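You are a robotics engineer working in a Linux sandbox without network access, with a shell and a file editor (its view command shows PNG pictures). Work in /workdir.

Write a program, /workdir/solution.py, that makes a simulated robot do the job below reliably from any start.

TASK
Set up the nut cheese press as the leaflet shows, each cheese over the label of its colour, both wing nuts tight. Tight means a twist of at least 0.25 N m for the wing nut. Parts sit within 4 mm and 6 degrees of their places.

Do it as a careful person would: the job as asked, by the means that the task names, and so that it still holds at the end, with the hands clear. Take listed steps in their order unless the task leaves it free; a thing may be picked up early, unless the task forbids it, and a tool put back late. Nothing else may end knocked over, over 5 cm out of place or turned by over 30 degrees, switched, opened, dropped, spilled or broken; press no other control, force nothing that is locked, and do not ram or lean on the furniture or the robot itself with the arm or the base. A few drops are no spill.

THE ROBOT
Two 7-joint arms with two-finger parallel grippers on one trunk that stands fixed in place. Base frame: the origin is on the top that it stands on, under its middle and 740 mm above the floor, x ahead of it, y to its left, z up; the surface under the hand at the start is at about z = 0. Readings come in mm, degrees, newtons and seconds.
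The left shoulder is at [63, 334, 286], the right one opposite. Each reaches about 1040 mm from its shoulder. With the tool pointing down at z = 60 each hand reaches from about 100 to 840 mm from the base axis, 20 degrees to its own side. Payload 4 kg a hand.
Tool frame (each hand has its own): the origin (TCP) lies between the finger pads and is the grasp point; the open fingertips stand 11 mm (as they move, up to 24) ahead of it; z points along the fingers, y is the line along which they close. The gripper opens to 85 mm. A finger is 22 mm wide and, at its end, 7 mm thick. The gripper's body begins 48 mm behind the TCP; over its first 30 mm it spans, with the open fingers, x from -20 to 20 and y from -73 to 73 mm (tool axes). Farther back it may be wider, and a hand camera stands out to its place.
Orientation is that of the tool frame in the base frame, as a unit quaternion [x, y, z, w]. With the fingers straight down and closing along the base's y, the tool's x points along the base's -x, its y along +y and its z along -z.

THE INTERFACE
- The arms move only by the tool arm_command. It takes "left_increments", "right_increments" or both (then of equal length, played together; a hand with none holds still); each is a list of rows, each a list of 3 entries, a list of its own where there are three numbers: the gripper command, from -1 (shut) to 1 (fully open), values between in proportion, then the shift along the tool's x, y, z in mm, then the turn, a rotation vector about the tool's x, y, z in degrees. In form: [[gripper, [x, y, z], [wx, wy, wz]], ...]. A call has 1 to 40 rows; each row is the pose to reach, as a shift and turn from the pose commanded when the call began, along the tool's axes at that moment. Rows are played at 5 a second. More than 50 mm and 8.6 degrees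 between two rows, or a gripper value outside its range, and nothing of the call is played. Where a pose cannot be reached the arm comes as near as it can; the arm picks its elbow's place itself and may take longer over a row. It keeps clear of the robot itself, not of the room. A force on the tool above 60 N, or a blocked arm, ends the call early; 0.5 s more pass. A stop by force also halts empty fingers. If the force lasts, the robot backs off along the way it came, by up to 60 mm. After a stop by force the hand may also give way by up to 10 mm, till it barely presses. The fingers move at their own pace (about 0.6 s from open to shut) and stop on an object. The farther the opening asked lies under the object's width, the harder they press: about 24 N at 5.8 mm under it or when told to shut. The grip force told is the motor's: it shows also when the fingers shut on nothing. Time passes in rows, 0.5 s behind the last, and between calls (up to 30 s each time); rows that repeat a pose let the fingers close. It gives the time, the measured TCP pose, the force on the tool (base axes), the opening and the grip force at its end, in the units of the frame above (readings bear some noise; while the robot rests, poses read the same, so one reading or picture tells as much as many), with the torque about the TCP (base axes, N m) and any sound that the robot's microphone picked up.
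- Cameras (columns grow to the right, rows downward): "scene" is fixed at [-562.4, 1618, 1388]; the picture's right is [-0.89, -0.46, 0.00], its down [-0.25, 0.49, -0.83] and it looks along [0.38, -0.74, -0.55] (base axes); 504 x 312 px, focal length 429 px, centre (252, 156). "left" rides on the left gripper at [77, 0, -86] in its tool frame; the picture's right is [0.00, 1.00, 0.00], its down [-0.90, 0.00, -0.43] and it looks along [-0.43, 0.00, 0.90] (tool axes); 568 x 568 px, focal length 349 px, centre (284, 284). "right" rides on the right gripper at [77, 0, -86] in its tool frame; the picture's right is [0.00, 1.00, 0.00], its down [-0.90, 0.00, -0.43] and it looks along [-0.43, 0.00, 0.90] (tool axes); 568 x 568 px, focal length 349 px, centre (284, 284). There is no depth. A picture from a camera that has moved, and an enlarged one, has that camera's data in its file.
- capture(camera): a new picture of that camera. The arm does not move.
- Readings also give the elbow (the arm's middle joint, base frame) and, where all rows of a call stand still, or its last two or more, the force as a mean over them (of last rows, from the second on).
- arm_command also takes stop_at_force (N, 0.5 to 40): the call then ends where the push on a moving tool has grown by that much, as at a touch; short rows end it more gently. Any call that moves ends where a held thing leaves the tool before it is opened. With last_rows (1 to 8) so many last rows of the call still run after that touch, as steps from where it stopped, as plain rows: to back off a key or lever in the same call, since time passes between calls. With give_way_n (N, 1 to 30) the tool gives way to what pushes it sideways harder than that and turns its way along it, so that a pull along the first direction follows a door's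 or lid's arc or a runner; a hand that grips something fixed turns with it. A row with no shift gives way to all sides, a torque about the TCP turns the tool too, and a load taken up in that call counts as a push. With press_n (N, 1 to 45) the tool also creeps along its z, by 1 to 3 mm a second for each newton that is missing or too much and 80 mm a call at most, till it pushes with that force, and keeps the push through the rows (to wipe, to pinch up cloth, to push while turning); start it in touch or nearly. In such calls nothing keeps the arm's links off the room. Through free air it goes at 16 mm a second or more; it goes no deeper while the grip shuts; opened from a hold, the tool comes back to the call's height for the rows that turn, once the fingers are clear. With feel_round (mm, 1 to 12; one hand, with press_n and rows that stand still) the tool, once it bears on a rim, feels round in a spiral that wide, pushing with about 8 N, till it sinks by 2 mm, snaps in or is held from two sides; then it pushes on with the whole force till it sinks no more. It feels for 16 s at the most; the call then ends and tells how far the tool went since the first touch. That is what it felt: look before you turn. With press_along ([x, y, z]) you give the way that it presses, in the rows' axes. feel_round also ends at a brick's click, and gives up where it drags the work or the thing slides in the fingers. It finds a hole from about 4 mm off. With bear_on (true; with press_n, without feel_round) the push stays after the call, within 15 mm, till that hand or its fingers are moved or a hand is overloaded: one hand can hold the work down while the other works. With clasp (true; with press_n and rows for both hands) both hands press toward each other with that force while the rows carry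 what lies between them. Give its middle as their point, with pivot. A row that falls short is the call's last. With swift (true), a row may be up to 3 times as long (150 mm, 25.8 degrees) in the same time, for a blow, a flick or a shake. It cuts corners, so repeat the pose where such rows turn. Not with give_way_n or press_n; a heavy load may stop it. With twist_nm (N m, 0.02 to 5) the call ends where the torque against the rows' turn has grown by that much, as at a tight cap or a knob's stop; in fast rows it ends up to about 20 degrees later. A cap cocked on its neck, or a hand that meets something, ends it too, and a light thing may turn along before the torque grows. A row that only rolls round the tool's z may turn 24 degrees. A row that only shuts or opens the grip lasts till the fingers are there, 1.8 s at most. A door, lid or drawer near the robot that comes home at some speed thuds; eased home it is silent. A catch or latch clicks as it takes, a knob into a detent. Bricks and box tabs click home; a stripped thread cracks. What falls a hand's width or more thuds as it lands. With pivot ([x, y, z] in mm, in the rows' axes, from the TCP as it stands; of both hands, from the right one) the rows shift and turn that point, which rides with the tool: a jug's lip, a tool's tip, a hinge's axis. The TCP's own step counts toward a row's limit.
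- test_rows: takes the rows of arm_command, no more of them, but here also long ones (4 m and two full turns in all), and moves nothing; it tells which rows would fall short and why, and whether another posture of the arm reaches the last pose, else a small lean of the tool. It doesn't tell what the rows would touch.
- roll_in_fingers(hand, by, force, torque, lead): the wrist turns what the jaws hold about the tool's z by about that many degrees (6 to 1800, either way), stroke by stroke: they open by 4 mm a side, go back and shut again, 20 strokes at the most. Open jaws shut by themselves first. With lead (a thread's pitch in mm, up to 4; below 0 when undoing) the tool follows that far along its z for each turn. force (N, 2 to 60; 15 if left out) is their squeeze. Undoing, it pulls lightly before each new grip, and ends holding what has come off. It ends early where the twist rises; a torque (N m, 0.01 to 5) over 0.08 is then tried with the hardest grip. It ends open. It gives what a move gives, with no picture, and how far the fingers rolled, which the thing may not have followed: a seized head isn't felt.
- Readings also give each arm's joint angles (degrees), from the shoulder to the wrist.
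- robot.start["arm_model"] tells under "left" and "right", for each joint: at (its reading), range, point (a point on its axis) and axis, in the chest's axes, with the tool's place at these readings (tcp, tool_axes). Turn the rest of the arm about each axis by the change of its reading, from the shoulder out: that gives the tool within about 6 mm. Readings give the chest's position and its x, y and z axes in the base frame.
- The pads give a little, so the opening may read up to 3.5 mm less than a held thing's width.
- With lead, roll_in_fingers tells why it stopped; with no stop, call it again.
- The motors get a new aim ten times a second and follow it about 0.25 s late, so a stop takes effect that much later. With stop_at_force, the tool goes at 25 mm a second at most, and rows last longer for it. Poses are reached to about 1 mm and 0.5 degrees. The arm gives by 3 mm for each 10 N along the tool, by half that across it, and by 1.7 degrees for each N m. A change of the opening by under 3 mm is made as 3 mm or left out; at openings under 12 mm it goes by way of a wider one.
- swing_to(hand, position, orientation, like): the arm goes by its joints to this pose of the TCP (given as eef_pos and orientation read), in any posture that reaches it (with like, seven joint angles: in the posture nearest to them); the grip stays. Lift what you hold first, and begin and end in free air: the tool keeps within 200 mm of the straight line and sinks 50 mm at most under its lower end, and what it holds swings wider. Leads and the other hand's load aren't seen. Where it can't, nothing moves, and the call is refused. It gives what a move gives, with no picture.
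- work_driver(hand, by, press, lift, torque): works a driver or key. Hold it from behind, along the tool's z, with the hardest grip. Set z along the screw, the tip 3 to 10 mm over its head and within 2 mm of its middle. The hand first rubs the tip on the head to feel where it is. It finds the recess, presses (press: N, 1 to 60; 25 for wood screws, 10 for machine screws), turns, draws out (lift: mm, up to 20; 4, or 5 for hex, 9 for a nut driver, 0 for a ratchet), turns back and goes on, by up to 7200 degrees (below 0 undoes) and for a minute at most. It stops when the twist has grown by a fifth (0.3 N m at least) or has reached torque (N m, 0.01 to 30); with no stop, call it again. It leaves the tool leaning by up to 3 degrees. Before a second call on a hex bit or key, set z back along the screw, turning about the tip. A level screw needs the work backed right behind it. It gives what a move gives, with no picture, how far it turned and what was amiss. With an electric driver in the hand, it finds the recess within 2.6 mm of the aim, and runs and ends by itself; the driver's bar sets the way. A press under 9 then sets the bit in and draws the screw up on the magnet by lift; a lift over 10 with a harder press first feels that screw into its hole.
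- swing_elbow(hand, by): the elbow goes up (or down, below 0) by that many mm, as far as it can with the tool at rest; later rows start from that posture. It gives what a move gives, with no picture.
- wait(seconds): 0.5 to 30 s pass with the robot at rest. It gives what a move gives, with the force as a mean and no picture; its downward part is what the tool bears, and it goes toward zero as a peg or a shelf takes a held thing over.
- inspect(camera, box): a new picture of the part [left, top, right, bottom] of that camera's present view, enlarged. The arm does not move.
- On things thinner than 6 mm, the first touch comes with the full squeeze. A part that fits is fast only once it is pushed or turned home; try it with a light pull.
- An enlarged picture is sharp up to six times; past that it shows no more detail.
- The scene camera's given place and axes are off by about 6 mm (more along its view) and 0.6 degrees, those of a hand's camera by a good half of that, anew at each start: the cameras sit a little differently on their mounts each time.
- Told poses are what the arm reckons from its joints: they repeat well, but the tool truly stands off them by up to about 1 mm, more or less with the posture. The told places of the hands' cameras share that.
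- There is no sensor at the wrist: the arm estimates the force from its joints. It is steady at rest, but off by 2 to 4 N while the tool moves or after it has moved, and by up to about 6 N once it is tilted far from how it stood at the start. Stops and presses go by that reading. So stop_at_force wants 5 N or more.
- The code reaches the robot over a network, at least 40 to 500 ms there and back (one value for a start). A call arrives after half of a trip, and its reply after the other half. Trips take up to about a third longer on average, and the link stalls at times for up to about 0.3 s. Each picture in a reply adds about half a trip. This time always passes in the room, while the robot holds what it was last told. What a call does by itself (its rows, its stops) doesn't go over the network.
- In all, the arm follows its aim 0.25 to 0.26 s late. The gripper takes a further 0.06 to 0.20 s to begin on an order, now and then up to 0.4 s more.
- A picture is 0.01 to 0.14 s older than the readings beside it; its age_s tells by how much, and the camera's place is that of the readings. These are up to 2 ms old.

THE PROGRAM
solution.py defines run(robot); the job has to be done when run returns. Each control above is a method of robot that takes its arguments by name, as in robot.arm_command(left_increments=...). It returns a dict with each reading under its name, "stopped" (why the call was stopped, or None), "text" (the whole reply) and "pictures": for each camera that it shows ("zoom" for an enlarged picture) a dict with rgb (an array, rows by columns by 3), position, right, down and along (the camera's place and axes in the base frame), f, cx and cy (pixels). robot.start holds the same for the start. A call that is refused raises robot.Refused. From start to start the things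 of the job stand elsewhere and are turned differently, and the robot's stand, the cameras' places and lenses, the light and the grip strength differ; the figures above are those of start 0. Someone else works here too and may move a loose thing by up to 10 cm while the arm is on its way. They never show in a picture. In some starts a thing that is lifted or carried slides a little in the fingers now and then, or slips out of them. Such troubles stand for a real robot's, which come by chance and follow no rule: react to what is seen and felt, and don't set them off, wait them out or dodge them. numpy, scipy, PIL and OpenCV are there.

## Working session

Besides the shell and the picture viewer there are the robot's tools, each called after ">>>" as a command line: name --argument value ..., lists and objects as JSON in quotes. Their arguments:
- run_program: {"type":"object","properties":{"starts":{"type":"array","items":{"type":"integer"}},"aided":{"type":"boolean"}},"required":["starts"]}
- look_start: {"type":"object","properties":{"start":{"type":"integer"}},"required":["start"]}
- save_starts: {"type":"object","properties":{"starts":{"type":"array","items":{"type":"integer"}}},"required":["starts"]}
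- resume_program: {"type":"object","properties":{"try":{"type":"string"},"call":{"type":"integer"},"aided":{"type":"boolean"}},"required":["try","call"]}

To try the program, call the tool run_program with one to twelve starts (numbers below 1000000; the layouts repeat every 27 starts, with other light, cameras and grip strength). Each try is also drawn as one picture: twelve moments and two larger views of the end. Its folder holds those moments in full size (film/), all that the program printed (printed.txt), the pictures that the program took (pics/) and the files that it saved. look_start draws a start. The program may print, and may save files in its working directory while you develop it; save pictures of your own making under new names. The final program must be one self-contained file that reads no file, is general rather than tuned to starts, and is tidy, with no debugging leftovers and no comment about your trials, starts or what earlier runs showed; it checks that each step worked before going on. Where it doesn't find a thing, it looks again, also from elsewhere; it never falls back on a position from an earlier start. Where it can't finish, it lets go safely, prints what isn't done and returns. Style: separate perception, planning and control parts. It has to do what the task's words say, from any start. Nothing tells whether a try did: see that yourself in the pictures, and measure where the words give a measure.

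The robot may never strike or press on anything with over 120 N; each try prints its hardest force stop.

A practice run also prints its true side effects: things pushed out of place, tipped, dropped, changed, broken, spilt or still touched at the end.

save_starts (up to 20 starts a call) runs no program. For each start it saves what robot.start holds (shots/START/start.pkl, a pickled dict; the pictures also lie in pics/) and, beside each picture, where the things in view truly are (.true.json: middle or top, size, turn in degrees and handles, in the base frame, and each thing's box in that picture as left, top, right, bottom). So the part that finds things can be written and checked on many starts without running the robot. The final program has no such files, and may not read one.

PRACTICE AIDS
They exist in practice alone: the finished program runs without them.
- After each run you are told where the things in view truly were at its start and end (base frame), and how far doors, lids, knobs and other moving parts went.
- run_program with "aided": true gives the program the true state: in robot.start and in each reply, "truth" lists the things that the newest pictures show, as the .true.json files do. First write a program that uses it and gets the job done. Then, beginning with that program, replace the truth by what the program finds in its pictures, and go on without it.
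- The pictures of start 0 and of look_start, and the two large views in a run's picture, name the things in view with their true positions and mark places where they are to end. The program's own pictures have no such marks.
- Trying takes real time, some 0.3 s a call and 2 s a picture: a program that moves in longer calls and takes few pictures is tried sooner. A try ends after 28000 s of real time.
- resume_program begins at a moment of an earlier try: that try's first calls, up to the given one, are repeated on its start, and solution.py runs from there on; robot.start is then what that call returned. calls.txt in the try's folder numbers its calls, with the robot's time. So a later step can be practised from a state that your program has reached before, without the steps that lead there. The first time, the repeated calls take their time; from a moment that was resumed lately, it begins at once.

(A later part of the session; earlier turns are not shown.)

```bash
cd /workdir; cat dev/src/7_job.py
```

```text
# =========================================================================================== job

class Mishap(Exception):
    """A step went wrong and may be tried again."""


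class PressMoved(Mishap):
    """The press has to be found anew."""


class GiveUp(Exception):
    """The job cannot be finished."""


class Seat(collections.namedtuple('Seat', 'base place entry')):
    """Where a part goes: the part that it is aligned with, its place in that part's frame, and how far above
    that place it first meets its guide."""

    @property
    def pose(self):
        return levelled(self.base.pose @ rigid(self.place))


# Stances from which each hand surveys its side of the counter, further ones for what those don't show,
# the areas that it searches, and what it is to find there.
SURVEYS = {'left': [(450, -10, 280, 0, 0, 10), (270, -20, 200, 0, 0, -10), (410, 280, 265, 90, 0, 0),
                    (385, 290, 200, 170, 0, 0), (350, 280, 135, 250, 0, 0)],
           'right': [(420, -340, 265, 70, 0, 0), (420, -360, 265, 170, 0, 0), (380, -330, 195, 270, 0, 0),
                     (340, -320, 135, 200, 0, 0)]}
SECOND_LOOKS = {'left': [(440, 380, 220, 200, 0, 0), (450, 170, 220, 120, 0, 0), (420, -40, 250, 60, 0, 0),
                         (260, 40, 230, 20, 0, 0)],
                'right': [(450, -440, 200, 150, 0, 0), (450, -220, 200, 230, 0, 0), (430, 0, 250, 290, 0, 0),
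                          (260, -90, 230, 330, 0, 0)]}
AREAS = {'left': [(170, -180), (560, 480)], 'right': [(170, -570), (600, 200)]}
PARTS = {'left': [('drip pan', PAN, 1), ('slab', SLAB, 1), ('drain plate', PLATE, 3), ('mould', MOULD, 3)],
         'right': [('bar', BAR, 1), ('plunger', PLUNGER, 3), ('cheese', CHEESE, 3), ('spring', SPRING, 2),
                   ('wing nut', NUT, 2)]}

# Before a part goes on a rod it is held to one side, so that the camera sees the rod's end.
ASIDE = {BAR: (0, 34, 0), SPRING: (-8, 12, -8), NUT: (-8, 14, -8)}
NUT_START, PITCH = 153.7, 1.25
TWIST, PROOF_TWIST = 0.45, 0.35     # N m: to tighten a nut with, and to try it with afterwards


class Job:
    def __init__(self, robot):
        self.left, self.right = Arm(robot, 'left'), Arm(robot, 'right')
        self.scene = Scene()
        self.labels, self.tight = None, []

    @property
    def slab(self):
        return self.scene.press[0]

    # ---- getting about

    def travel(self, arm, goal, opening=None):
        """Take the hand and its load to the goal."""
        other = self.right if arm is self.left else self.left
        if abs(other.pose[1, 3] - goal[1, 3]) < 280 and abs(other.pose[1, 3]) < 370:
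            self.park(other)
        opening = arm.opening if opening is None else opening
        extra = apply(inverse(arm.hold), arm.load.shape.skin) if arm.load else hand_points(round(opening))
        route = plan_route(self.scene.terrain(arm.load), arm.side, arm.aim, goal,
                           np.vstack([hand_points(round(arm.width)), extra]), arm.load is not None)
        stopped = arm.play(route, [arm.opening] * min(2, len(route) - 1) + [opening] * max(1, len(route) - 2))
        if stopped or (arm.load and not arm.holding):
            raise Mishap(stopped or f'the {arm.load.name} slipped out')
        arm.raise_elbow()

    def look_from(self, arm, poses):
        views = []
        for pose in poses:
            self.travel(arm, pose, 85)
            views.append(arm.look())
        return views

    def park(self, arm):
        yaw = np.clip(arm.yaw, 60, 300)
        self.travel(arm, hand_pose((420, 380 * np.sign(SHOULDERS[arm.side][1]), 230, yaw, 0, 0)))

    def arm_for(self, thing):
        """The arm whose side the thing belongs to, unless it lies too far over on the other."""
        on_the_left = any(shape is thing.shape for _, shape, _ in PARTS['left'])
        return self.left if thing.middle[1] > (-150 if on_the_left else 170) else self.right

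    # ---- finding things

    def survey(self):
        """Find all the parts and read the labels."""
        middle_views = []
        for arm, shapes in ((self.left, (PLATE, MOULD)), (self.right, (CHEESE, PLUNGER))):
            arm.raise_elbow()
            area, views = AREAS[arm.side], self.look_from(arm, map(hand_pose, SURVEYS[arm.side]))
            arm.mount = calibrate(views[-4:], shapes, area)
            for view in views:
                view.set_mount(arm.mount)
            middle_views = middle_views or views[:2]
            self.scene.add_tray(views, (370, 300 * np.sign(SHOULDERS[arm.side][1])) + np.array([[-90], [90]]),
                                with_rails=arm is self.right)
            for thorough in (False, True):
                missing = [name for name, shape, count in PARTS[arm.side] if not self.scene.discover(
                    name, shape, count, views + middle_views * (shape is SPRING), area, thorough)]
                if missing and not thorough:
                    views = views[-2:] + self.look_from(arm, map(hand_pose, SECOND_LOOKS[arm.side]))
            if missing:
                raise GiveUp(f'I cannot find every {missing[0]}')
        self.scene.press = self.scene.all(SLAB)
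        self.labels = read_labels(self.slab, middle_views[1:], [])
        if self.labels is None:
            fronts = [hand_pose((*self.slab.middle[:2] - (75, aside), 190, 20, 0, -10)) for aside in (-50, 50)]
            self.labels = read_labels(self.slab, self.look_from(self.left, fronts), self.scene.besides(self.slab))
        log('labels', self.labels, [t.tint for t in self.scene.all(CHEESE)])  #DEV
        if self.labels is None:
            raise GiveUp('I cannot read the labels')

    def outlooks(self, thing):
        """Views in which to search for a thing, each set with the area to search; from near at first, then all over."""
        for height, reach in ((150, 120), (250, 240)):
            arm = self.arm_for(thing)
            poses = viewpoints(self.scene.terrain(), arm.side, thing.middle, thing.middle[2] / 3 + height, arm.yaw)
            if poses:
                yield self.look_from(arm, poses), thing.middle[:2] + np.array([[-reach], [reach]])
        for arm in sorted((self.left, self.right), key=lambda arm: arm is not self.arm_for(thing)):
            for stance in SECOND_LOOKS[arm.side]:
                poses = viewpoints(self.scene.terrain(), arm.side, stance[:2], stance[2], arm.yaw)
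                if poses:
                    yield self.look_from(arm, poses), stance[:2] + np.array([[-160], [160]])

    def relocate(self, thing, seat=None):
        """Look for a thing that is not where it was; tell whether it turns out to sit on the seat."""
        for views, area in self.outlooks(thing):
            if seat and self.scene.sits(thing, seat.pose, views):
                return True
            if self.scene.seek(thing, views, area):
                return False
        raise GiveUp(f'I have lost the {thing.name}')

    def sight_rods(self, arm):
        """Correct the place and the turn of the press from a near view of each rod's end."""
        offsets = {}
        for place in sorted(RODS, key=lambda x: -apply(self.slab.pose, (x, 0, 0))[1]):
            end = apply(self.slab.pose, (place, 0, ROD_TOP))
            self.travel(arm, hand_pose((*end + (0, 0, 40), np.clip(arm.yaw, 90, 270), 0, 0)), 85)
            offsets[place] = self.scene.rod_offset(place, arm.look())
        first, second = (offsets[place] for place in RODS)
        if first is None or second is None:
            return self.relocate(self.slab)
        turn = np.degrees((second - first) @ self.slab.pose[:3, 1] / np.ptp(RODS))
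        log('rods', (first + second) / 2, turn)  #DEV
        self.scene.move(self.slab, nudged(self.slab.pose, (first + second) / 2, turn * UP))

    def sight(self, seat, part, view):
        """Correct the place of the press from a picture of the seat, which a long part hides for the most part."""
        offset = self.scene.rod_offset(seat.place[0], view) if part.shape in (SPRING, NUT) else None
        if offset is not None:
            self.scene.move(self.slab, shifted(self.slab.pose, offset))
        elif not any(self.scene.follow(base, [view], trust=3 * (part.shape in (PAN, BAR)))
                     for base in (seat.base, self.slab)):
            raise PressMoved('the press is not where it was')

    # ---- taking and placing

    def take(self, arm, part, grip, destinations):
        """Grasp the part so that it can be let go at one of the destinations; tell whether there is room for that."""
        for _ in range(4):
            terrain = ROOM if part in self.scene.press else self.scene.terrain(part)
            tool = plan_grasp(terrain, arm.side, part, grip, destinations, arm.yaw)
            if tool is None:
                return False
            hold, before = inverse(part.pose) @ tool, part.middle
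            self.travel(arm, shifted(tool, max(60, part.shape.radius) * UP), grip.approach)
            view = arm.look()
            if not self.scene.follow(part, [view]):
                raise (PressMoved if part in self.scene.press else Mishap)(f'the {part.name} is not where it was')
            strays = self.scene.strays(view)
            for stray in strays:
                self.relocate(stray)
            if not strays and np.linalg.norm(part.middle - before) < 3:
                break
        else:
            raise Mishap('things do not stay in their places')
        tool = part.pose @ hold
        gap = (tool - arm.pose)[:3, 3]
        arm.play(arm.line(nudged(arm.aim, gap + 26 * UP, turn_of(tool @ inverse(arm.pose))[2] * UP)))
        gap = (tool - arm.pose)[:3, 3]
        if arm.lower(-gap[2], gap[:2], step=5) and arm.pose[2, 3] > tool[2, 3] + 2:
            raise Mishap(f'the fingers met something at the {part.name}')
        if not arm.close_on(part, grip):
            raise Mishap(f'the fingers missed the {part.name}')
        return True

    def look_at_load(self, arm):
        """See how the load sits in the fingers.  Returns the view."""
        part, view = arm.load, arm.look()
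        if not arm.holding:
            raise Mishap(f'the {part.name} slipped out')
        seen = as_held(part, view, self.scene.besides(part))
        log('held', part.name, seen.fit, arm.pose[:3, :3].T @ (seen.middle - part.middle), turn_of(inverse(part.pose) @ seen.pose), truth_gap(seen))  #DEV
        if seen.fit < 0.3:
            raise Mishap(f'I cannot make out the {part.name} in the fingers')
        if seen.fit > GOOD_FIT:
            part.pose, arm.hold = seen.pose, inverse(seen.pose) @ arm.pose
        return view

    def carry(self, arm, seat):
        """Bring the load upright over its seat, and look at both."""
        part = arm.load
        for _ in range(3 if part.shape in ASIDE else 2):
            destination, yaw = self.release_pose(arm, part, seat), arm.yaw
            if part.shape is NUT:
                yaw = bearing(destination[:3, 3] - SHOULDERS[arm.side]) + 270
            tool = plan_release(self.scene.terrain(part), arm.side, part.shape, arm.grip, destination, arm.hold, yaw)
            if tool is None:
                raise Mishap(f'the {part.name} cannot be set down as it is held')
            above = seat.pose[2, 3] + seat.entry + CLEARANCE - destination[2, 3]
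            self.travel(arm, shifted(tool @ rigid(ASIDE.get(part.shape, (0, 0, 0))), above * UP))
            self.sight(seat, part, self.look_at_load(arm))
            if lean_of(part.pose) < (1.2 if part.shape is BAR else 2.5):
                break

    @staticmethod
    def release_pose(arm, part, seat):
        """Where the part is let go: one that goes into a mould when the fingers are just over the rim, a nut
        turned so that the wrist is free to go on by half a turn."""
        if part.shape is NUT:
            return rigid(seat.pose[:3, 3], (bearing(seat.pose[:3, 3] - SHOULDERS[arm.side]) + 90) * UP)
        if seat.base.shape is MOULD:
            grip = GRIPS[part.shape]
            tips = apply(arm.hold, hand_points(round(grip.width)))[:, 2].min() if arm.load else grip.tips[0]
            return shifted(seat.pose, max(0, seat.entry - tips + 1.5) * UP)
        return seat.pose

    def align(self, arm, seat):
        """Bring the load from over its seat to just above the guide."""
        part = arm.load
        turn = wrapped(bearing(seat.pose[:3, 0]) - bearing(part.pose[:3, 0]), 180) * (part.shape in (PAN, BAR))
        for above in (CLEARANCE, 5)[part.shape not in ASIDE:]:
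            arm.play(arm.line(nudged(arm.aim, (seat.pose - part.pose)[:3, 3] + (seat.entry + above) * UP, turn * UP), 20))
            turn = 0
        log('entry', (seat.pose - part.pose)[:3, 3], wrapped(bearing(seat.pose[:3, 0]) - bearing(part.pose[:3, 0]), 180))  #DEV

    @staticmethod
    def sink(arm, goal, step):
        """Lower the load gently to a pose right under it.  Returns by how much it has stopped short."""
        gap = (goal - arm.load.pose)[:3, 3]
        arm.lower(-gap[2], gap[:2], step)
        log('seat', arm.load.name, (goal - arm.load.pose)[:3, 3], arm.force)  #DEV
        return (arm.load.pose - goal)[2, 3]

    def thread_bar(self, arm, seat, attempt):
        """Lower the bar a little way over the ends of the rods; tell whether both its holes have found them.

        If it tips, only the lower end has: the next attempt is aimed a little to one side, turning about that end.
        """
        bar = arm.load
        short = self.sink(arm, shifted(seat.pose, (seat.entry - 8) * UP), 3)
        if short > 4 and attempt:
            arm.feel_in(8)
        self.look_at_load(arm)
        if lean_of(bar.pose) > 1.5:
            pivot = min(apply(bar.pose, grid(RODS, [0], [0])), key=lambda end: end[2])
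            turn = 0.45 * (attempt + 1) * (-1) ** attempt
            self.scene.move(self.slab, nudged(self.slab.pose, 0, turn * UP, apply(inverse(self.slab.pose), pivot)))
        return lean_of(bar.pose) <= 1.5 and bar.pose[2, 3] < ROD_TOP - 3

    def put(self, arm, seat):
        """Put the load on its seat and let go."""
        part = arm.load

        def shortfall():
            return (part.pose - self.release_pose(arm, part, seat))[2, 3]

        for attempt in range(4):
            self.carry(arm, seat)
            self.align(arm, seat)
            if part.shape is BAR and not self.thread_bar(arm, seat, attempt):
                continue
            tolerance = min(4, seat.entry / 2.4)
            for retry in range(2):
                goal = self.release_pose(arm, part, seat)
                self.sink(arm, shifted(goal, -2 * UP) if np.allclose(goal, seat.pose) else goal, 3 + 2 * (seat.entry > 20))
                if shortfall() > tolerance and not retry:
                    self.look_at_load(arm)
                if shortfall() <= tolerance or (part.pose - seat.pose)[2, 3] > seat.entry - 3:
                    break
            if shortfall() > tolerance and part.shape is BAR:
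                arm.feel_in(10, reach=1.5)
                log('felt bar', shortfall())  #DEV
            elif shortfall() > tolerance and attempt and part.shape is not CHEESE:
                arm.feel_in(10)
            if shortfall() <= tolerance or (part.pose - seat.pose)[2, 3] < seat.entry - 12:
                return arm.let_go()
        raise Mishap(f'the {part.name} does not go in')

    def set_aside(self, arm, spots=None):
        """Stand the load on one of the spots, or on a free place nearby."""
        part, terrain = arm.load, self.scene.terrain(arm.load)
        for lift, spot in itertools.product((0, 4, 10), spots or free_spots(terrain, part)):
            tool = plan_release(terrain, arm.side, part.shape, arm.grip, shifted(spot, lift * UP), arm.hold, arm.yaw)
            if tool is not None:
                self.travel(arm, shifted(tool, CLEARANCE * UP))
                arm.lower(CLEARANCE + 3)
                return arm.let_go()
        raise Mishap(f'I find no place for the {part.name}')

    def back_off(self, arm):
        """After a mishap: get the hand free and empty."""
        if arm.holding and arm.load not in self.scene.press:
            with contextlib.suppress(Mishap):
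                return self.set_aside(arm)
            if arm.holding:
                arm.lower(arm.load.pose[2, 3])
        if arm.load:
            arm.let_go(30)
        else:
            arm.play(arm.line(shifted(arm.aim, 30 * UP), 15))

    def shift_aside(self, part):
        """Move a part to a free place, where it will stand upright; tell whether the fingers have room for that."""
        arm, spots = self.arm_for(part), free_spots(self.scene.terrain(), part)
        grips = [makeshift_grip(part)] if tipped(part) else [GRIPS[part.shape], makeshift_grip(part)]
        try:
            if not any(self.take(arm, part, grip, spots) for grip in grips):
                return False
            self.look_at_load(arm)
            self.set_aside(arm, spots)
        except Mishap as mishap:
            self.recover(mishap)
            self.relocate(part)
        return True

    def make_room(self, part, seat):
        """Deal with a part that cannot be taken as it has to be held: if it would be but for its loose
        neighbours, move one of those, and else the part itself."""
        arm, neighbours = self.arm_for(part), self.scene.neighbours(part)
        hemmed_in = not tipped(part) and plan_grasp(self.scene.terrain(part, *neighbours), arm.side, part, GRIPS[part.shape],
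                                                    [self.release_pose(arm, part, seat)], arm.yaw) is not None
        if not any(map(self.shift_aside, [*neighbours, part] if hemmed_in else [part, *neighbours])):
            raise Mishap(f'the fingers have no room at the {part.name}')

    def attempt(self, part, seat):
        """One go at getting the part on its seat; tell whether it sits there."""
        arm = self.arm_for(part)
        if tipped(part) or not self.take(arm, part, GRIPS[part.shape], [self.release_pose(arm, part, seat)]):
            self.make_room(part, seat)
            return False
        if part.shape is NUT:
            return self.start_nut(arm, seat)
        self.put(arm, seat)
        return self.scene.sits(part, seat.pose, [arm.look()])

    def install(self, part, seat):
        """Get the part on its seat, whatever befalls it on the way."""
        log('=====', part.name)  #DEV
        for attempt in range(10):
            try:
                if (attempt and self.relocate(part, part.shape is not NUT and seat)) or self.attempt(part, seat):
                    part.pose = part.pose if part.shape is NUT else seat.pose
                    return self.scene.press.append(part)
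            except Mishap as mishap:
                self.recover(mishap)
        raise GiveUp(f'the {part.name} will not go into its place')

    def recover(self, mishap):
        print('Trying again:', mishap)
        log('MISHAP', mishap)  #DEV
        for arm in (self.left, self.right):
            if arm.load or arm.pose[2, 3] < 200:
                self.back_off(arm)
        if isinstance(mishap, PressMoved):
            self.relocate(self.slab)

    def install_each(self, shape, seats):
        """Fill the seats, each with the nearest loose part of the shape.  Returns the parts."""
        for seat in seats:
            loose = [thing for thing in self.scene.all(shape) if thing not in self.scene.press]
            self.install(min(loose, key=lambda thing: np.linalg.norm(thing.middle - seat.pose[:3, 3])), seat)
        return self.scene.press[-len(seats):]

    # ---- the wing nuts

    def start_nut(self, arm, seat):
        """Set the held nut on its rod, turn it till the thread has taken, and let go."""
        for attempt in range(4):
            self.carry(arm, seat)
            self.align(arm, seat)
            self.sink(arm, shifted(seat.pose, -2 * UP), 3)
            if attempt > 1:
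                arm.feel_in(8)
            axis = inverse(arm.hold)[:3, 3]
            arm.play([nudged(arm.aim, 0, -turn * UP, axis) for turn in np.linspace(7.5, 180, 24)], press_n=5, twist_nm=TWIST)
            if arm.tug():
                arm.let_go()
                return True
        raise Mishap('the wing nut does not catch the thread')

    @staticmethod
    def regrip(arm, nut, turn_back=0, shift=(0, 0, 0)):
        """Open the fingers wider than the wings, turn back, and take hold of the nut again."""
        arm.load = None
        arm.play([arm.aim] + arm.roll(-turn_back, 15, shift), GRIPS[NUT].release)
        arm.raise_elbow()
        if not arm.close_on(nut, GRIPS[NUT]):
            raise Mishap('the fingers missed the wing nut')

    def screw(self, nut, strokes):
        """Turn a nut down by so many half turns at the most; tell whether it has come tight.

        A hand that is off the rod's axis is dragged across by twice that much in a half turn, which shows
        how to centre it for the next.  A rise of the twist counts only if a slow turn in a fresh grip meets it too.
        """
        arm, drag, tight = self.right, np.zeros(3), False
        nut.pose = levelled(nut.pose)
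        if not self.take(arm, nut, GRIPS[NUT], [nut.pose]):
            raise Mishap('the wing nut is out of reach')
        for _ in range(strokes):
            if wrist_turn(arm.aim, arm.side) < 150:
                self.regrip(arm, nut, 180, drag * (0.4, 0.4, 0))
            start, near_seat = arm.pose, nut.pose[2, 3] < NUT_START - 5
            by = min(180, wrist_turn(arm.aim, arm.side) - 90)
            log('nut', nut.pose[:3, 3], bearing(nut.pose[:3, 0]), drag)  #DEV
            resisted = arm.play(arm.roll(by, 7.5 if near_seat else 15, sink=PITCH * by / 360), twist_nm=TWIST)
            drag = (arm.pose - start)[:3, 3] * (by > 150 and not resisted)
            if resisted:
                self.regrip(arm, nut)
                tight = 'torque' in (arm.play(arm.roll(15, 1.5), twist_nm=PROOF_TWIST) or '')
                if tight:
                    break
        arm.let_go()
        if tight and nut.pose[2, 3] > NUT_START - 3:
            raise Mishap('the wing nut sticks before it is down')
        return tight

    def tighten(self, nuts):
        """Turn the nuts down by turns, so that the bar stays level, till both are tight."""
        for strokes, nut in itertools.product((10, 8, 8, 8, 8), nuts):
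            try:
                if nut not in self.tight and self.screw(nut, strokes):
                    self.tight.append(nut)
            except Mishap as mishap:
                self.recover(mishap)
        if len(self.tight) < len(nuts):
            raise GiveUp('a wing nut does not come tight')

    # ---- the leaflet's steps

    def assemble(self):
        self.survey()
        slab, cheeses = self.slab, matched(self.scene.all(CHEESE), self.labels)
        pan, = self.install_each(PAN, [Seat(slab, (0, 0, 19), 4.2)])
        plates = self.install_each(PLATE, [Seat(pan, (x, 0, 4.3), 3.3) for x in SLOTS])
        moulds = self.install_each(MOULD, [Seat(plate, (0, 0, 8), 6) for plate in plates])
        for cheese, mould in zip(cheeses, moulds):
            self.install(cheese, Seat(mould, (0, 0, 6), 42))
        self.install_each(PLUNGER, [Seat(mould, (0, 0, 30), 18) for mould in moulds])
        self.sight_rods(self.right)
        self.install_each(BAR, [Seat(slab, (0, 0, BAR_SEAT), ROD_TOP - BAR_SEAT)])
        self.install_each(SPRING, [Seat(slab, (x, 0, 117), ROD_TOP - 117) for x in RODS])
        nuts = self.install_each(NUT, [Seat(slab, (x, 0, NUT_START), ROD_TOP - NUT_START) for x in RODS])
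        self.tighten(nuts[::-1])

    def stand_clear(self):
        """Empty both hands, and then take them away from the work."""
        for arm in (self.left, self.right):
            if arm.load:
                self.back_off(arm)
        for arm in (self.left, self.right):
            with contextlib.suppress(Mishap, arm.robot.Refused):
                self.park(arm)

    def undone(self):
        loose = [thing.name for thing in self.scene.besides(*self.scene.press)] if self.labels is not None else ['all']
        return f'parts not in place: {", ".join(loose) or "none"}; wing nuts not tight: {2 - len(self.tight)}'


def run(robot):
    job = Job(robot)
    try:
        job.assemble()
    except (GiveUp, Mishap, robot.Refused) as reason:
        print(f'Not done, as {reason} ({job.undone()})')
    else:
        print('The press is set up, with both wing nuts tight.')
    job.stand_clear()
```

```bash
cd /workdir; cat dev/src/3_perception.py dev/src/4_search.py | head -c 29000
```

```text
# ==================================================================================== perception

class Thing:
    """A shape at a pose.  `fit` tells how well pictures bore it out, `shown` how much of its edges they showed
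    (summed over the pictures) and `tint` in what colour."""

    def __init__(self, name, shape, pose):
        self.name, self.shape, self.pose = name, shape, pose
        self.fit, self.shown, self.tint = 0.0, 0.0, np.zeros(2)

    @property
    def middle(self):
        return apply(self.pose, self.shape.middle)

    @property
    def credit(self):
        """The fit, counted the less the less there was to see."""
        return self.fit * min(1, 0.4 + 0.6 * self.shown)

    def contains(self, points):
        return self.shape.contains(apply(inverse(self.pose), points))


def sample(image, pixels, interpolation=cv2.INTER_LINEAR):
    """The image's values at a two-dimensional array of pixel places; zero outside."""
    return cv2.remap(image, (pixels - 0.5).astype(np.float32), None, interpolation)


class View:
    """A picture from a hand camera.  `mount` is the camera's true pose in the frame of its told pose."""

    def __init__(self, picture, tool, opening, mount):
        self.rgb = picture['rgb'].astype(np.float32)
        self.focal, self.centre = picture['f'], np.array([picture['cx'], picture['cy']])
        self.told = np.eye(4)
        axes = np.column_stack([picture['right'], picture['down'], picture['along']])
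        self.told[:3, :3], self.told[:3, 3] = Rotation.from_matrix(axes).as_matrix(), picture['position']
        self.hand = Thing('hand', hand_shape(round(opening)), tool)
        self.set_mount(mount)
        smooth = cv2.GaussianBlur(self.rgb, (0, 0), 0.7)
        self.slopes = [cv2.Sobel(smooth, -1, dx, 1 - dx, scale=1 / 8) for dx in (1, 0)]
        self.grain = (1.2 + 0.012 * cv2.GaussianBlur(self.rgb.mean(2), (0, 0), 3)) ** 2

    def set_mount(self, mount):
        self.mount, self.camera = mount, self.told @ mount
        self.to_camera, self.eye = inverse(self.camera), self.camera[:3, 3]

    def to_pixels(self, local):
        return self.centre + self.focal * local[..., :2] / np.maximum(local[..., 2:], 1)

    def project(self, points):
        return self.to_pixels(apply(self.to_camera, points))

    def normals(self, points, tangents):
        along = unit(self.project(points + 0.1 * tangents) - self.project(points))
        return np.column_stack([-along[:, 1], along[:, 0]])

    def in_frame(self, points, border=4):
        pixels = self.project(points)
        return np.all((pixels > border) & (pixels < np.array(self.rgb.shape[1::-1]) - border), axis=-1)

    def pixel_size(self, point):
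        return np.linalg.norm(point - self.eye) / self.focal

    def clear(self):
        """A mask of the pixels that the hand does not cover."""
        mask = np.ones(self.rgb.shape[:2], np.float32)
        for solid in self.hand.shape.solids:
            local = apply(self.to_camera @ self.hand.pose, solid.skin(6.0))
            local = local[local[:, 2] > 20]
            if len(local) > 2:
                cv2.fillConvexPoly(mask, cv2.convexHull(self.to_pixels(local).astype(np.int32)), 0)
        return cv2.erode(mask, np.ones((9, 9), np.uint8))

    def tints(self):
        """For each pixel log(red / green) and log(green / blue), with the picture's colour cast taken out."""
        smooth = cv2.GaussianBlur(self.rgb, (0, 0), 1.0)
        tints = -np.diff(np.log(smooth + 6), axis=2)
        plain = (self.clear > 0) & (smooth.min(2) > 30) & (smooth.max(2) < 245) & (np.abs(tints).max(2) < 0.3)
        cast = np.median(tints[plain], axis=0) if plain.any() else 0
        return (tints - cast) * (smooth.min(2, keepdims=True) < 225)

    def nearest_edges(self, pixels, normals, window):
        """Along each normal: the distance to the likeliest edge, and how clear that edge is (0 to 1)."""
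        steps = spread(np.ceil(2 * window + 1), 0.5)
        places = pixels[:, None] + steps[:, None] * normals[:, None]
        gx, gy = (sample(slope, places, cv2.INTER_CUBIC) for slope in self.slopes)
        nx, ny = normals.T[..., None, None]
        across, along = ((gx * nx + gy * ny) ** 2).mean(2), ((gx * ny - gy * nx) ** 2).mean(2)
        clarity = np.maximum(across - 2 * along, 0) / (across + along + sample(self.grain, places) + 1e-3)
        strength = np.sqrt(across)
        peak = (strength >= np.roll(strength, 1, 1)) & (strength > np.roll(strength, -1, 1))
        peak[:, [0, -1]] = False
        best = np.argmax(peak * clarity * np.sqrt(strength) * np.exp(-0.5 * (steps / window) ** 2), axis=1)
        rows, best = np.arange(len(pixels)), np.clip(best, 1, len(steps) - 2)
        before, top, after = (strength[rows, best + k] for k in (-1, 0, 1))
        fraction = np.clip(0.5 * (after - before) / np.maximum(2 * top - before - after, 1e-6), -0.5, 0.5)
        return steps[best] + 0.5 * fraction, (peak * clarity)[rows, best]


RAY_STEPS = np.concatenate([[0.9, 1.6, 2.5, 3.6], np.arange(5, 60, 2.0), np.arange(60, 260, 3.5)])


def unhidden(points, eye, things):
    """Which of the points none of the things hides from the eye."""
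    free = np.ones(len(points), bool)
    distance = np.linalg.norm(eye - points, axis=1)
    steps = np.minimum(RAY_STEPS, distance[:, None] - 45)
    rays = points[:, None] + steps[..., None] * unit(eye - points)[:, None]
    low, high = rays.min((0, 1), initial=np.inf), rays.max((0, 1), initial=-np.inf)
    for thing in things:
        corners = apply(thing.pose, grid(*zip(thing.shape.low, thing.shape.high)))
        if np.all(corners.max(0) > low) and np.all(corners.min(0) < high):
            free[free] = ~thing.contains(rays[free].reshape(-1, 3)).reshape(-1, len(RAY_STEPS)).any(1)
    return free


def visible_edges(thing, view, others):
    """The points and tangents of the thing's edges that the view should show, in the thing's frame."""
    points, tangents = thing.shape.edges(apply(inverse(thing.pose), view.eye))
    world = apply(thing.pose, points)
    seen = view.in_frame(world)
    seen[seen] = unhidden(world[seen], view.eye, [thing, view.hand, *others])
    return points[seen], tangents[seen]


def edge_gaps(thing, view, points, tangents, window):
    """For each edge point: its gap to the picture's edge, that edge's clarity, and how the gap answers
    to a shift and turn of the thing and to a shift and turn of the camera."""
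    world = apply(thing.pose, points)
    pixels, normals = view.project(world), view.normals(world, tangents @ thing.pose[:3, :3].T)
    gap, clarity = view.nearest_edges(pixels, normals, window)
    shift = np.column_stack([((view.project(world + 0.1 * axis) - pixels) * normals).sum(1) / 0.1
                             for axis in np.eye(3)])
    axes = view.camera[:3, :3]
    of_thing = np.hstack([shift, np.radians(np.cross(world - thing.middle, shift))])
    of_camera = -np.hstack([shift @ axes, np.radians(np.cross(world - view.eye, shift)) @ axes])
    return gap, clarity, of_thing, of_camera


TINTS = {'grey': [(0, 0)], 'blue': [(-0.36, -0.35)], 'wood': [(0.24, 0.35)], 'red': [(0.8, 0.05)],
         'cheese': [(-0.13, 0.47), (0.01, 0.13), (0.45, 0.6)]}


def likeness(tints, colour):
    """How near the tints lie to the named colour, from 0 to 1."""
    return np.max([np.exp(-0.5 * ((tints - tint) ** 2).sum(-1) / (0.13 + 0.15 * np.hypot(*tint)) ** 2)
                   for tint in TINTS[colour]], axis=0)


def tints_at(points, views, things):
    """The tints that the views show at those of the points that the things leave in sight."""
    tints = [np.zeros((0, 2))]
    for view in views:
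        seen = points[view.in_frame(points) & unhidden(points, view.eye, [view.hand, *things])]
        if len(seen):
            tints.append(sample(view.tints, view.project(seen)[None])[0])
    return np.vstack(tints)


def leeway(shift=0.0, turn=0.0, axes=np.eye(3)):
    """How far a pose may be off: shifts along three axes and turns about them, as a matrix."""
    return block_diag(axes * shift, axes * turn)


def refine(things, views, others, freedom, windows, mount_freedom=leeway()):
    """Move the things, within their freedom, till their edges lie on those in the pictures; set their fits.

    Edges are sought within each of the `windows` (pixels) in turn.  With `mount_freedom` the camera's
    seat on the hand is corrected too.
    """
    scale = block_diag(*[freedom] * len(things), mount_freedom)
    poses, mounts = [thing.pose for thing in things], [view.mount for view in views]
    sights = [(k, view, *visible_edges(thing, view, [other for other in (*things, *others) if other is not thing]))
              for k, thing in enumerate(things) for view in views]
    sights = [sight for sight in sights if len(sight[2]) > 8]
    for thing in things:
        thing.fit = 0.0
    if not sights:
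        return
    owner = np.concatenate([np.full(len(points), k) for k, _, points, _ in sights])
    share = np.concatenate([np.full(len(points), min(1, 60 / len(points))) for _, _, points, _ in sights])
    state = np.zeros(len(scale))
    for window in windows:
        found = [edge_gaps(things[k], view, points, tangents, window) for k, view, points, tangents in sights]
        gap, clarity, of_thing, of_camera = map(np.concatenate, zip(*found))
        slope = np.hstack([of_thing * (owner == k)[:, None] for k in range(len(things))] + [of_camera]) @ scale
        step = np.zeros(len(scale))
        for _ in range(4):
            weight = share * clarity / (1 + ((gap - slope @ step) / (0.6 * window)) ** 2)
            normal = slope.T @ (slope * weight[:, None]) + np.eye(len(scale))
            step = np.linalg.solve(normal, slope.T @ (weight * gap) - state)
        state += step
        *moves, seat = (scale @ state).reshape(-1, 2, 3)
        for thing, pose, move in zip(things, poses, moves):
            thing.pose = nudged(pose, *move, thing.shape.middle)
        for view, mount in zip(views, mounts):
            view.set_mount(mount @ rigid(*seat))
    agreement = clarity * np.exp(-0.5 * ((gap - slope @ step) / 1.2) ** 2)
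    for k in np.unique(owner):
        thing = things[k]
        tints = tints_at(apply(thing.pose, thing.shape.paint), views, [*things, *others])
        thing.fit = float(agreement[owner == k].mean())
        thing.shown = np.sum(owner == k) / len(thing.shape.edges(1000 * UP)[0])
        if len(tints):
            thing.fit *= min(1, 0.3 + 1.4 * likeness(tints, thing.shape.colour).mean())
            thing.tint = np.median(tints, axis=0)


GOOD_FIT = 0.42


def fitted(thing, views, others, freedom, guesses=None):
    """A copy of the thing, refined from its pose and, unless that fits well, from other guesses.

    A guess is a shift and a turn; left out, they are the steps to the bounds of the freedom.
    """
    if guesses is None:
        guesses = [sign * step for step in freedom.T if step.any() for sign in (1, -1)]
    window = max(3, 2 / min(view.pixel_size(thing.middle) for view in views))
    best = None
    for step in [np.zeros(6), *guesses]:
        trial = Thing(thing.name, thing.shape, nudged(thing.pose, *np.reshape(step, (2, 3)), thing.shape.middle))
        refine([trial], views, others, freedom, np.geomspace(window, 1.5, 4))
        refine([trial], views, others, freedom / 3, (1.2, 1))
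        if best is None or trial.fit > best.fit + 0.02:
            best = trial
        if best.fit > 0.7 and thing.shape is not BAR:
            break
    return best


def as_held(part, view, others):
    """The part as the picture shows it between the fingers, where it may have slid down, swung or rolled."""
    axes, pad = view.hand.pose[:3, :3], apply(view.hand.pose, 19 * UP)
    for rolls, loose in (([0], 0), ([7, -7, 14, -14], 1)):
        guesses = [(*apply(rigid(pad, turn), part.middle - pad - slide * UP) - part.middle, *turn)
                   for turn in grid(rolls, (0, 7, -7, 14, -14), [0]) @ axes.T for slide in (0, 3.5, 7, 10.5, 14)]
        freedom = leeway((0.8, 0.15 + loose, 1.5), (2 * loose, 1, 3 * (part.shape is NUT)), axes)
        seen = fitted(part, [view], others, freedom, guesses)
        if seen.fit > GOOD_FIT:
            break
    return seen


def overhead(views, xs, ys, height, colour):
    """The views laid on a level plane and summed up, as four maps: the two parts of the edge normal
    at twice its angle, the likeness to the colour, and how many views show the spot."""
    plane = grid(xs, ys, [height]).reshape(len(xs), len(ys), 3)
    maps = np.zeros((4, len(xs), len(ys)), np.float32)
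    for view in views:
        pixels = view.project(plane)
        blur = max(0.6, 0.5 * (xs[1] - xs[0]) * view.focal / (view.eye[2] - height))
        rgb = sample(cv2.GaussianBlur(view.rgb, (0, 0), blur), pixels)
        gx, gy = (cv2.Sobel(rgb, -1, 1 - dy, dy, scale=1 / 8) for dy in (1, 0))
        xx, xy, yy = (np.einsum('ijk,ijk->ij', a, b) / 3 for a, b in ((gx, gx), (gx, gy), (gy, gy)))
        norm = xx + yy + (2 + 0.025 * rgb[..., 1]) ** 2
        shown = cv2.erode(sample(view.clear, pixels), np.ones((3, 3), np.uint8))
        maps += shown * np.array([(xx - yy) / norm, 2 * xy / norm, likeness(sample(view.tints, pixels), colour),
                                  np.ones_like(norm)])
    return maps


def thinned(points, count):
    return points[np.unique(np.linspace(0, len(points) - 1, count).astype(int))]


def search(shape, views, area, rests):
    """Yield likely poses of the shape over the area (a pair of corners), the best first; it lies in one of the `rests`."""
    cell = np.clip(shape.radius / 20, 1.25, 4)
    rim = int(np.linalg.norm(shape.skin, axis=1).max() / cell) + 2
    xs, ys = (np.arange(low - rim * cell, high + rim * cell, cell) for low, high in np.transpose(area))
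    maps = functools.lru_cache(None)(lambda level: overhead(views, xs, ys, level * 2 * cell, shape.colour))

    def maps_at(point):
        i, j = rim + np.round(point[:2] / cell).astype(int)
        return maps(round(point[2] / 2 / cell))[:, i:i + len(xs) - 2 * rim, j:j + len(ys) - 2 * rim]

    def score(pose, edges):
        flat = unit(edges[:, 3:] @ pose[:2, :3].T)
        weights = 1 / ((flat @ flat.T) ** 2).sum(1)     # so that each direction counts the same
        match, cover = 0, 0.4 * float(weights.sum())
        for point, (x, y), weight in zip(apply(pose, edges[:, :3]), flat.tolist(), weights.tolist()):
            cos, sin, _, shown = maps_at(point)
            match, cover = match + weight * (y * y - x * x) * cos - weight * 2 * x * y * sin, cover + weight * shown
        alike, shown = sum(maps_at(point)[2:] for point in apply(pose, thinned(shape.paint, 10)))
        return match / cover * (0.15 + alike / (shown + 2))

    poses, best, which = [], 0, 0
    for rest in rests:
        above = rest[:3, 3] + 1000 * UP
        points, tangents = shape.edges(apply(inverse(rest), above))
        seen = unhidden(apply(rest, points), above, [Thing('', shape, rest)]) & (np.abs(tangents @ rest[2, :3]) < 0.9)
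        edges = thinned(np.hstack([points, tangents])[seen], 48)
        period = shape.symmetry if abs(rest[2, 2]) > 0.9 else 360
        for yaw in np.arange(0, period or 1, np.degrees(1.5 * cell / shape.radius)):
            poses.append(rigid(turn=yaw * UP) @ rest)
            scores = score(poses[-1], edges)
            best, which = np.maximum(best, scores), np.where(scores > best, len(poses) - 1, which)
    while best.max() > 0.08:
        i, j = np.unravel_index(np.argmax(best), best.shape)
        log('   peak', best[i, j], xs[rim + i], ys[rim + j])  #DEV
        yield shifted(poses[which[i, j]], (xs[rim + i], ys[rim + j], 0))
        cv2.circle(best, (int(j), int(i)), int(14 / cell), 0, -1)


def candidates(name, shape, views, area, rests, others, count):
    """The likeliest things of the shape that lie on the free counter, clear of the others."""
    guesses = (Thing(name, shape, pose) for pose in search(shape, views, area, rests))
    return itertools.islice((guess for guess in guesses
                             if on_counter(guess) and not any(overlap(guess, other) for other in others)), count)


def freedom_of(thing):
    """How far a thing that was seen before may be off, as it rests on its support."""
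    shows_turn = thing.shape.symmetry or 20 < lean_of(thing.pose) < 160
    turn = 25 if thing.shape is NUT else 250 / thing.shape.radius
    return leeway((2.5, 2.5, 0), (0, 0, turn if shows_turn else 0))


def settled(guess, views, others, freedom):
    """The guess fitted again and again, as long as its fit grows."""
    best = fitted(guess, views, others, freedom)
    for _ in range(2):
        if 0.25 < best.fit < 0.6:
            best = max(best, fitted(best, views, others, freedom), key=lambda thing: thing.fit)
    return best


def overlap(thing, other):
    """Whether the two would take up the same room."""
    first, second = sorted((thing, other), key=lambda t: t.shape.radius)
    skin = first.shape.skin[::5]
    local = apply(inverse(second.pose) @ first.pose, np.vstack([skin, (skin + first.shape.middle) / 2]))
    inside = np.all((local > second.shape.low + 3) & (local < second.shape.high - 3), axis=1)
    if second.shape is SLAB:
        inside &= local[:, 2] < 16
    elif not second.shape.symmetry:
        inside &= np.hypot(*local[:, :2].T) < second.shape.radius - 3
    return inside.mean() > 0.1


def same(thing, twin):
    """Whether the thing is only its twin seen again: in the same place, or a cheese of the same colour."""
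    return overlap(thing, twin) or (thing.shape is CHEESE and np.linalg.norm(thing.tint - twin.tint) < 0.18)


def calibrate(views, shapes, area):
    """The camera's true seat on the hand, from views of a tray with three things of each of the shapes."""
    things = [thing for shape in shapes for thing in candidates('', shape, views, area, [rigid(TRAY_FLOOR * UP)], [], 3)]
    refine(things, views, [], leeway((3, 3, 0)), (7, 5, 4, 3, 2, 1.5), leeway((1.5, 1.5, 4), 0.3))
    things = [thing for thing in things if thing.fit > 0.3]
    refine(things, views, [], leeway((1, 1, 0)), (2, 1.5, 1, 1), leeway((0.7, 0.7, 2), 0.15))
    log('mount', views[0].mount[:3, 3], turn_of(views[0].mount), [round(t.fit, 2) for t in things])  #DEV
    return views[0].mount


def read_labels(slab, views, others):
    """The tints of the three labels on the slab's side, in the order of SLOTS; None if they don't show."""
    for side in (-1, 1):
        patches = [apply(slab.pose, grid(slot + np.array([-19, -17, 17, 19]), [52 * side], (9, 12, 15)))
                   for slot in SLOTS]
        tints = [tints_at(patch, views, [slab, *others]) for patch in patches]
        if min(map(len, tints)) >= 6:
            tints = np.array([np.median(tint, axis=0) for tint in tints])
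            if np.ptp(tints, axis=0).max() > 0.25:
                return tints
    return None


def matched(cheeses, labels):
    """The cheeses in the order of the labels that are nearest to their tints."""
    _, order = linear_sum_assignment([[((label - cheese.tint) ** 2).sum() for cheese in cheeses] for label in labels])
    return [cheeses[k] for k in order]


class Terrain:
    """A map of the heights of the things on the counter and of what stands behind and beside them."""
    CELL, CORNER, SIZE = 1.5, np.array([0.0, -780.0]), (540, 1000)

    def __init__(self, things):
        x, y = np.indices(self.SIZE) * self.CELL + self.CORNER[:, None, None]
        leaflet = np.clip((x - 528) * np.tan(np.radians(60)), 0, 280) * ((y > -262) & (y < 200))
        jars = 150 * (np.hypot(x - 665, np.maximum(y + 490, 0)) < 63)
        kitchen_roll, cloth, wall = 240 * (np.hypot(x - 660, y - 370) < 70), 40 * (y < -565), 300 * (x > 720)
        self.heights = np.max([leaflet, jars, kitchen_roll, cloth, wall], axis=0).astype(np.float32)
        for thing in things:
            points = apply(thing.pose, thing.shape.fine_skin)
            np.maximum.at(self.heights, self.cells(points), points[:, 2])
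        self.widened = {}

    def cells(self, points):
        return tuple(np.clip((points[:, :2] - self.CORNER) / self.CELL + 0.5, 0, np.array(self.SIZE) - 1).astype(int).T)

    def rise(self, points, margin):
        """How far the points would have to rise to clear all that stands within `margin` of them."""
        if margin not in self.widened:
            size = 2 * round(margin / self.CELL) + 1
            self.widened[margin] = cv2.dilate(self.heights, cv2.getStructuringElement(cv2.MORPH_ELLIPSE, (size, size)))
        return (self.widened[margin][self.cells(points)] - points[:, 2]).max()


ROOM = Terrain([])


def on_counter(thing):
    """Whether the thing is on the free counter; the leaflet behind it bears drawings of all the parts."""
    return ROOM.rise(np.array([thing.middle * (1, 1, 0)]), 0) < 12


class Scene:
    """What is known of the things on the counter.  `press` lists the slab and the parts that sit on it."""

    def __init__(self):
        self.fixtures, self.things, self.press = [], [], []

    def all(self, shape):
        return [thing for thing in self.things if thing.shape is shape]

    def besides(self, *things):
        return [other for other in self.things if other not in things]

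    def neighbours(self, part):
        """The loose things that stand close enough to the part to hinder the fingers, the nearest first."""
        skin = cKDTree(apply(part.pose, part.shape.skin)[:, :2])
        gaps = {other: skin.query(apply(other.pose, other.shape.skin)[:, :2])[0].min()
                for other in self.besides(part, *self.press)}
        return sorted((other for other in gaps if gaps[other] < 45), key=gaps.get)

    def terrain(self, *without):
        return Terrain(self.fixtures + self.besides(*without))

    def floor_at(self, point):
        on_tray = any(thing.shape is TRAY and thing.contains([[*point[:2], 2]])[0] for thing in self.fixtures)
        return TRAY_FLOOR if on_tray else 0.0

    def add_tray(self, views, area, with_rails):
        for tray in candidates('tray', TRAY, views, area, [np.eye(4)], [], 1):
            tray = settled(tray, views, [], freedom_of(tray))
            log('tray', tray.fit, tray.pose[:3, 3], bearing(tray.pose[:3, 0]))  #DEV
            self.fixtures.append(tray)
            if with_rails:
                facing_away = rigid(tray.pose[:3, 3], wrapped(bearing(tray.pose[:3, 0]), 180) * UP)
                self.fixtures.append(Thing('rails', RAILS, facing_away))

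    def find(self, name, shape, count, views, area, others):
        """Up to `count` things of the shape that stand upright in the area, clear of the others."""
        heights = (4, 12, 20) if shape is BAR else (0,) if shape is SLAB else (TRAY_FLOOR,)
        found = []
        for guess in candidates(name, shape, views, area, [rigid(z * UP) for z in heights], others, count + 5):
            if sum(thing.credit > 0.58 for thing in found) == count:
                break
            if shape is BAR:
                trial = settled(guess, views, others, leeway((4, 4, 4), (18, 4, 2), guess.pose[:3, :3]))
            else:
                guess.pose[2, 3] = self.floor_at(guess.middle)
                trial = settled(guess, views, others, freedom_of(guess))
            log('find', name, trial.fit, trial.pose[:3, 3], turn_of(trial.pose), trial.shown)  #DEV
            rivals = [thing for thing in found if overlap(trial, thing)]
            if trial.credit > max([GOOD_FIT] + [rival.credit for rival in rivals]):
                found = [thing for thing in found if thing not in rivals] + [trial]
        return sorted(found, key=lambda thing: -thing.credit)[:count]

    def find_fallen(self, name, shape, views, area, others):
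        """A list of the one thing of the shape, if any, that lies in the area: upright, askew or tipped over,
        on the counter or on other things."""
        terrain = Terrain(self.fixtures + others)
        twins = [other for other in others if other.shape is shape]
        tops = {round(apply(part.pose, part.shape.height * UP)[2]) for part in self.press[1:]}
        found = []
        for levels, rest in itertools.product(([2], [12, 23, 32, *tops]), shape.rests):
            for guess in candidates(name, shape, views, area, [shifted(rest, z * UP) for z in levels], twins, 4):
                askew = settled(guess, views, others, leeway(3, 9))
                level = Thing(name, shape, shifted(guess.pose, terrain.rise(apply(guess.pose, shape.skin), 0) * UP))
                level = fitted(level, views, others, freedom_of(level))
                supported = -5 < terrain.rise(apply(askew.pose, shape.skin), 0) < 12 or askew.credit > 0.6
                log('fallen', name, levels[0], askew.credit, askew.middle, lean_of(askew.pose), supported, 'level', level.credit, level.middle)  #DEV
                trial = askew if supported and askew.credit > level.credit + 0.04 else level
                if trial.credit > GOOD_FIT and not any(same(trial, twin) for twin in twins):
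                    found.append(trial)
            if any(thing.credit > 0.65 for thing in found):
                break
        return sorted(found, key=lambda thing: thing.credit)[-1:]

    def discover(self, name, shape, count, views, area, thorough):
        """Add things of the shape till there are `count`; tell whether there are."""
        if len(self.all(shape)) < count:
            self.things += self.find(name, shape, count - len(self.all(shape)), views, area, self.things)
        for _ in range(thorough * (count - len(self.all(shape)))):
            self.things += self.find_fallen(name, shape, views, area, self.things)
        return len(self.all(shape)) == count

    def move(self, thing, pose):
        """Set a thing's pose; the press moves as a whole, but does not turn with a nut."""
        motion = rigid((pose - thing.pose)[:3, 3]) if thing.shape is NUT else pose @ inverse(thing.pose)
        for other in self.press * (thing in self.press):
            other.pose = motion @ other.pose
        thing.pose = pose

    def follow(self, thing, views, trust=0):
        """Correct the pose of a thing that is about where it was, unless it seems off by less than `trust`;
        tell whether it is there."""
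        seen = fitted(thing, views, self.besides(thing), freedom_of(thing))
        log('follow', thing.name, seen.fit, seen.pose[:3, 3], seen.pose[:3, 3] - thing.pose[:3, 3], truth_gap(seen), bearing(seen.pose[:3, 0]))  #DEV
        if seen.fit > GOOD_FIT and np.linalg.norm(seen.middle - thing.middle) >= trust:
            self.move(thing, seen.pose)
        return seen.fit > GOOD_FIT

    def rod_offset(self, place, view):
        """How far the view shows the end of the rod at this place along the slab to be off; None if it doesn't."""
        slab = self.press[0]
        rod = Thing('rod', ROD, slab.pose @ rigid((place, 0, 0)))
        seen = fitted(rod, [view], self.besides(slab), leeway((1.5, 1.5, 0)))
        log('rod', seen.fit, (seen.pose - rod.pose)[:3, 3], seen.pose[:3, 3])  #DEV
        return (seen.pose - rod.pose)[:3, 3] if seen.fit > 0.35 else None

    def strays(self, view):
        """The loose things that the view should show plainly from above, but doesn't."""
        strays = []
        for thing in self.besides(*self.press):
            others, ghost = self.besides(thing), Thing(thing.name, thing.shape, thing.pose)
            shown, whole = len(visible_edges(thing, view, others)[0]), len(thing.shape.edges(1000 * UP)[0])
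            large = thing.shape.radius > 20 * view.pixel_size(thing.middle)
            if shown > 0.4 * whole and large and unit(view.eye - thing.middle)[2] > 0.5:
                refine([ghost], [view], others, freedom_of(thing), (4, 2.5, 1.5, 1))
                if ghost.fit < 0.3 and fitted(thing, [view], others, freedom_of(thing)).fit < 0.3:
                    strays.append(thing)
                    log('stray', thing.name, ghost.fit, shown / whole, truth_gap(thing))  #DEV
        return strays

    def seek(self, thing, views, area):
        """Find a thing anew in the area; tell whether it is there."""
        if thing in self.press:
            found = self.find(thing.name, thing.shape, 1, views, area, self.besides(*self.press))
        else:
            found = self.find_fallen(thing.name, thing.shape, views, area, self.besides(thing))
        for seen in found:
            log('sought', thing.name, seen.fit, seen.middle, lean_of(seen.pose), truth_gap(seen))  #DEV
            turned_round = thing.shape.symmetry and seen.pose[:3, 0] @ thing.pose[:3, 0] < 0
            self.move(thing, seen.pose @ rigid(turn=180 * bool(turned_round) * UP))
        return bool(found)

    def sits(self, part, pose, views):
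        """Whether the views show the part at this pose."""
        seen = fitted(Thing(part.name, part.shape, pose), views, self.besides(part), leeway(1.5, (1.5, 1.5, 1)))
        off = (seen.pose - 
```

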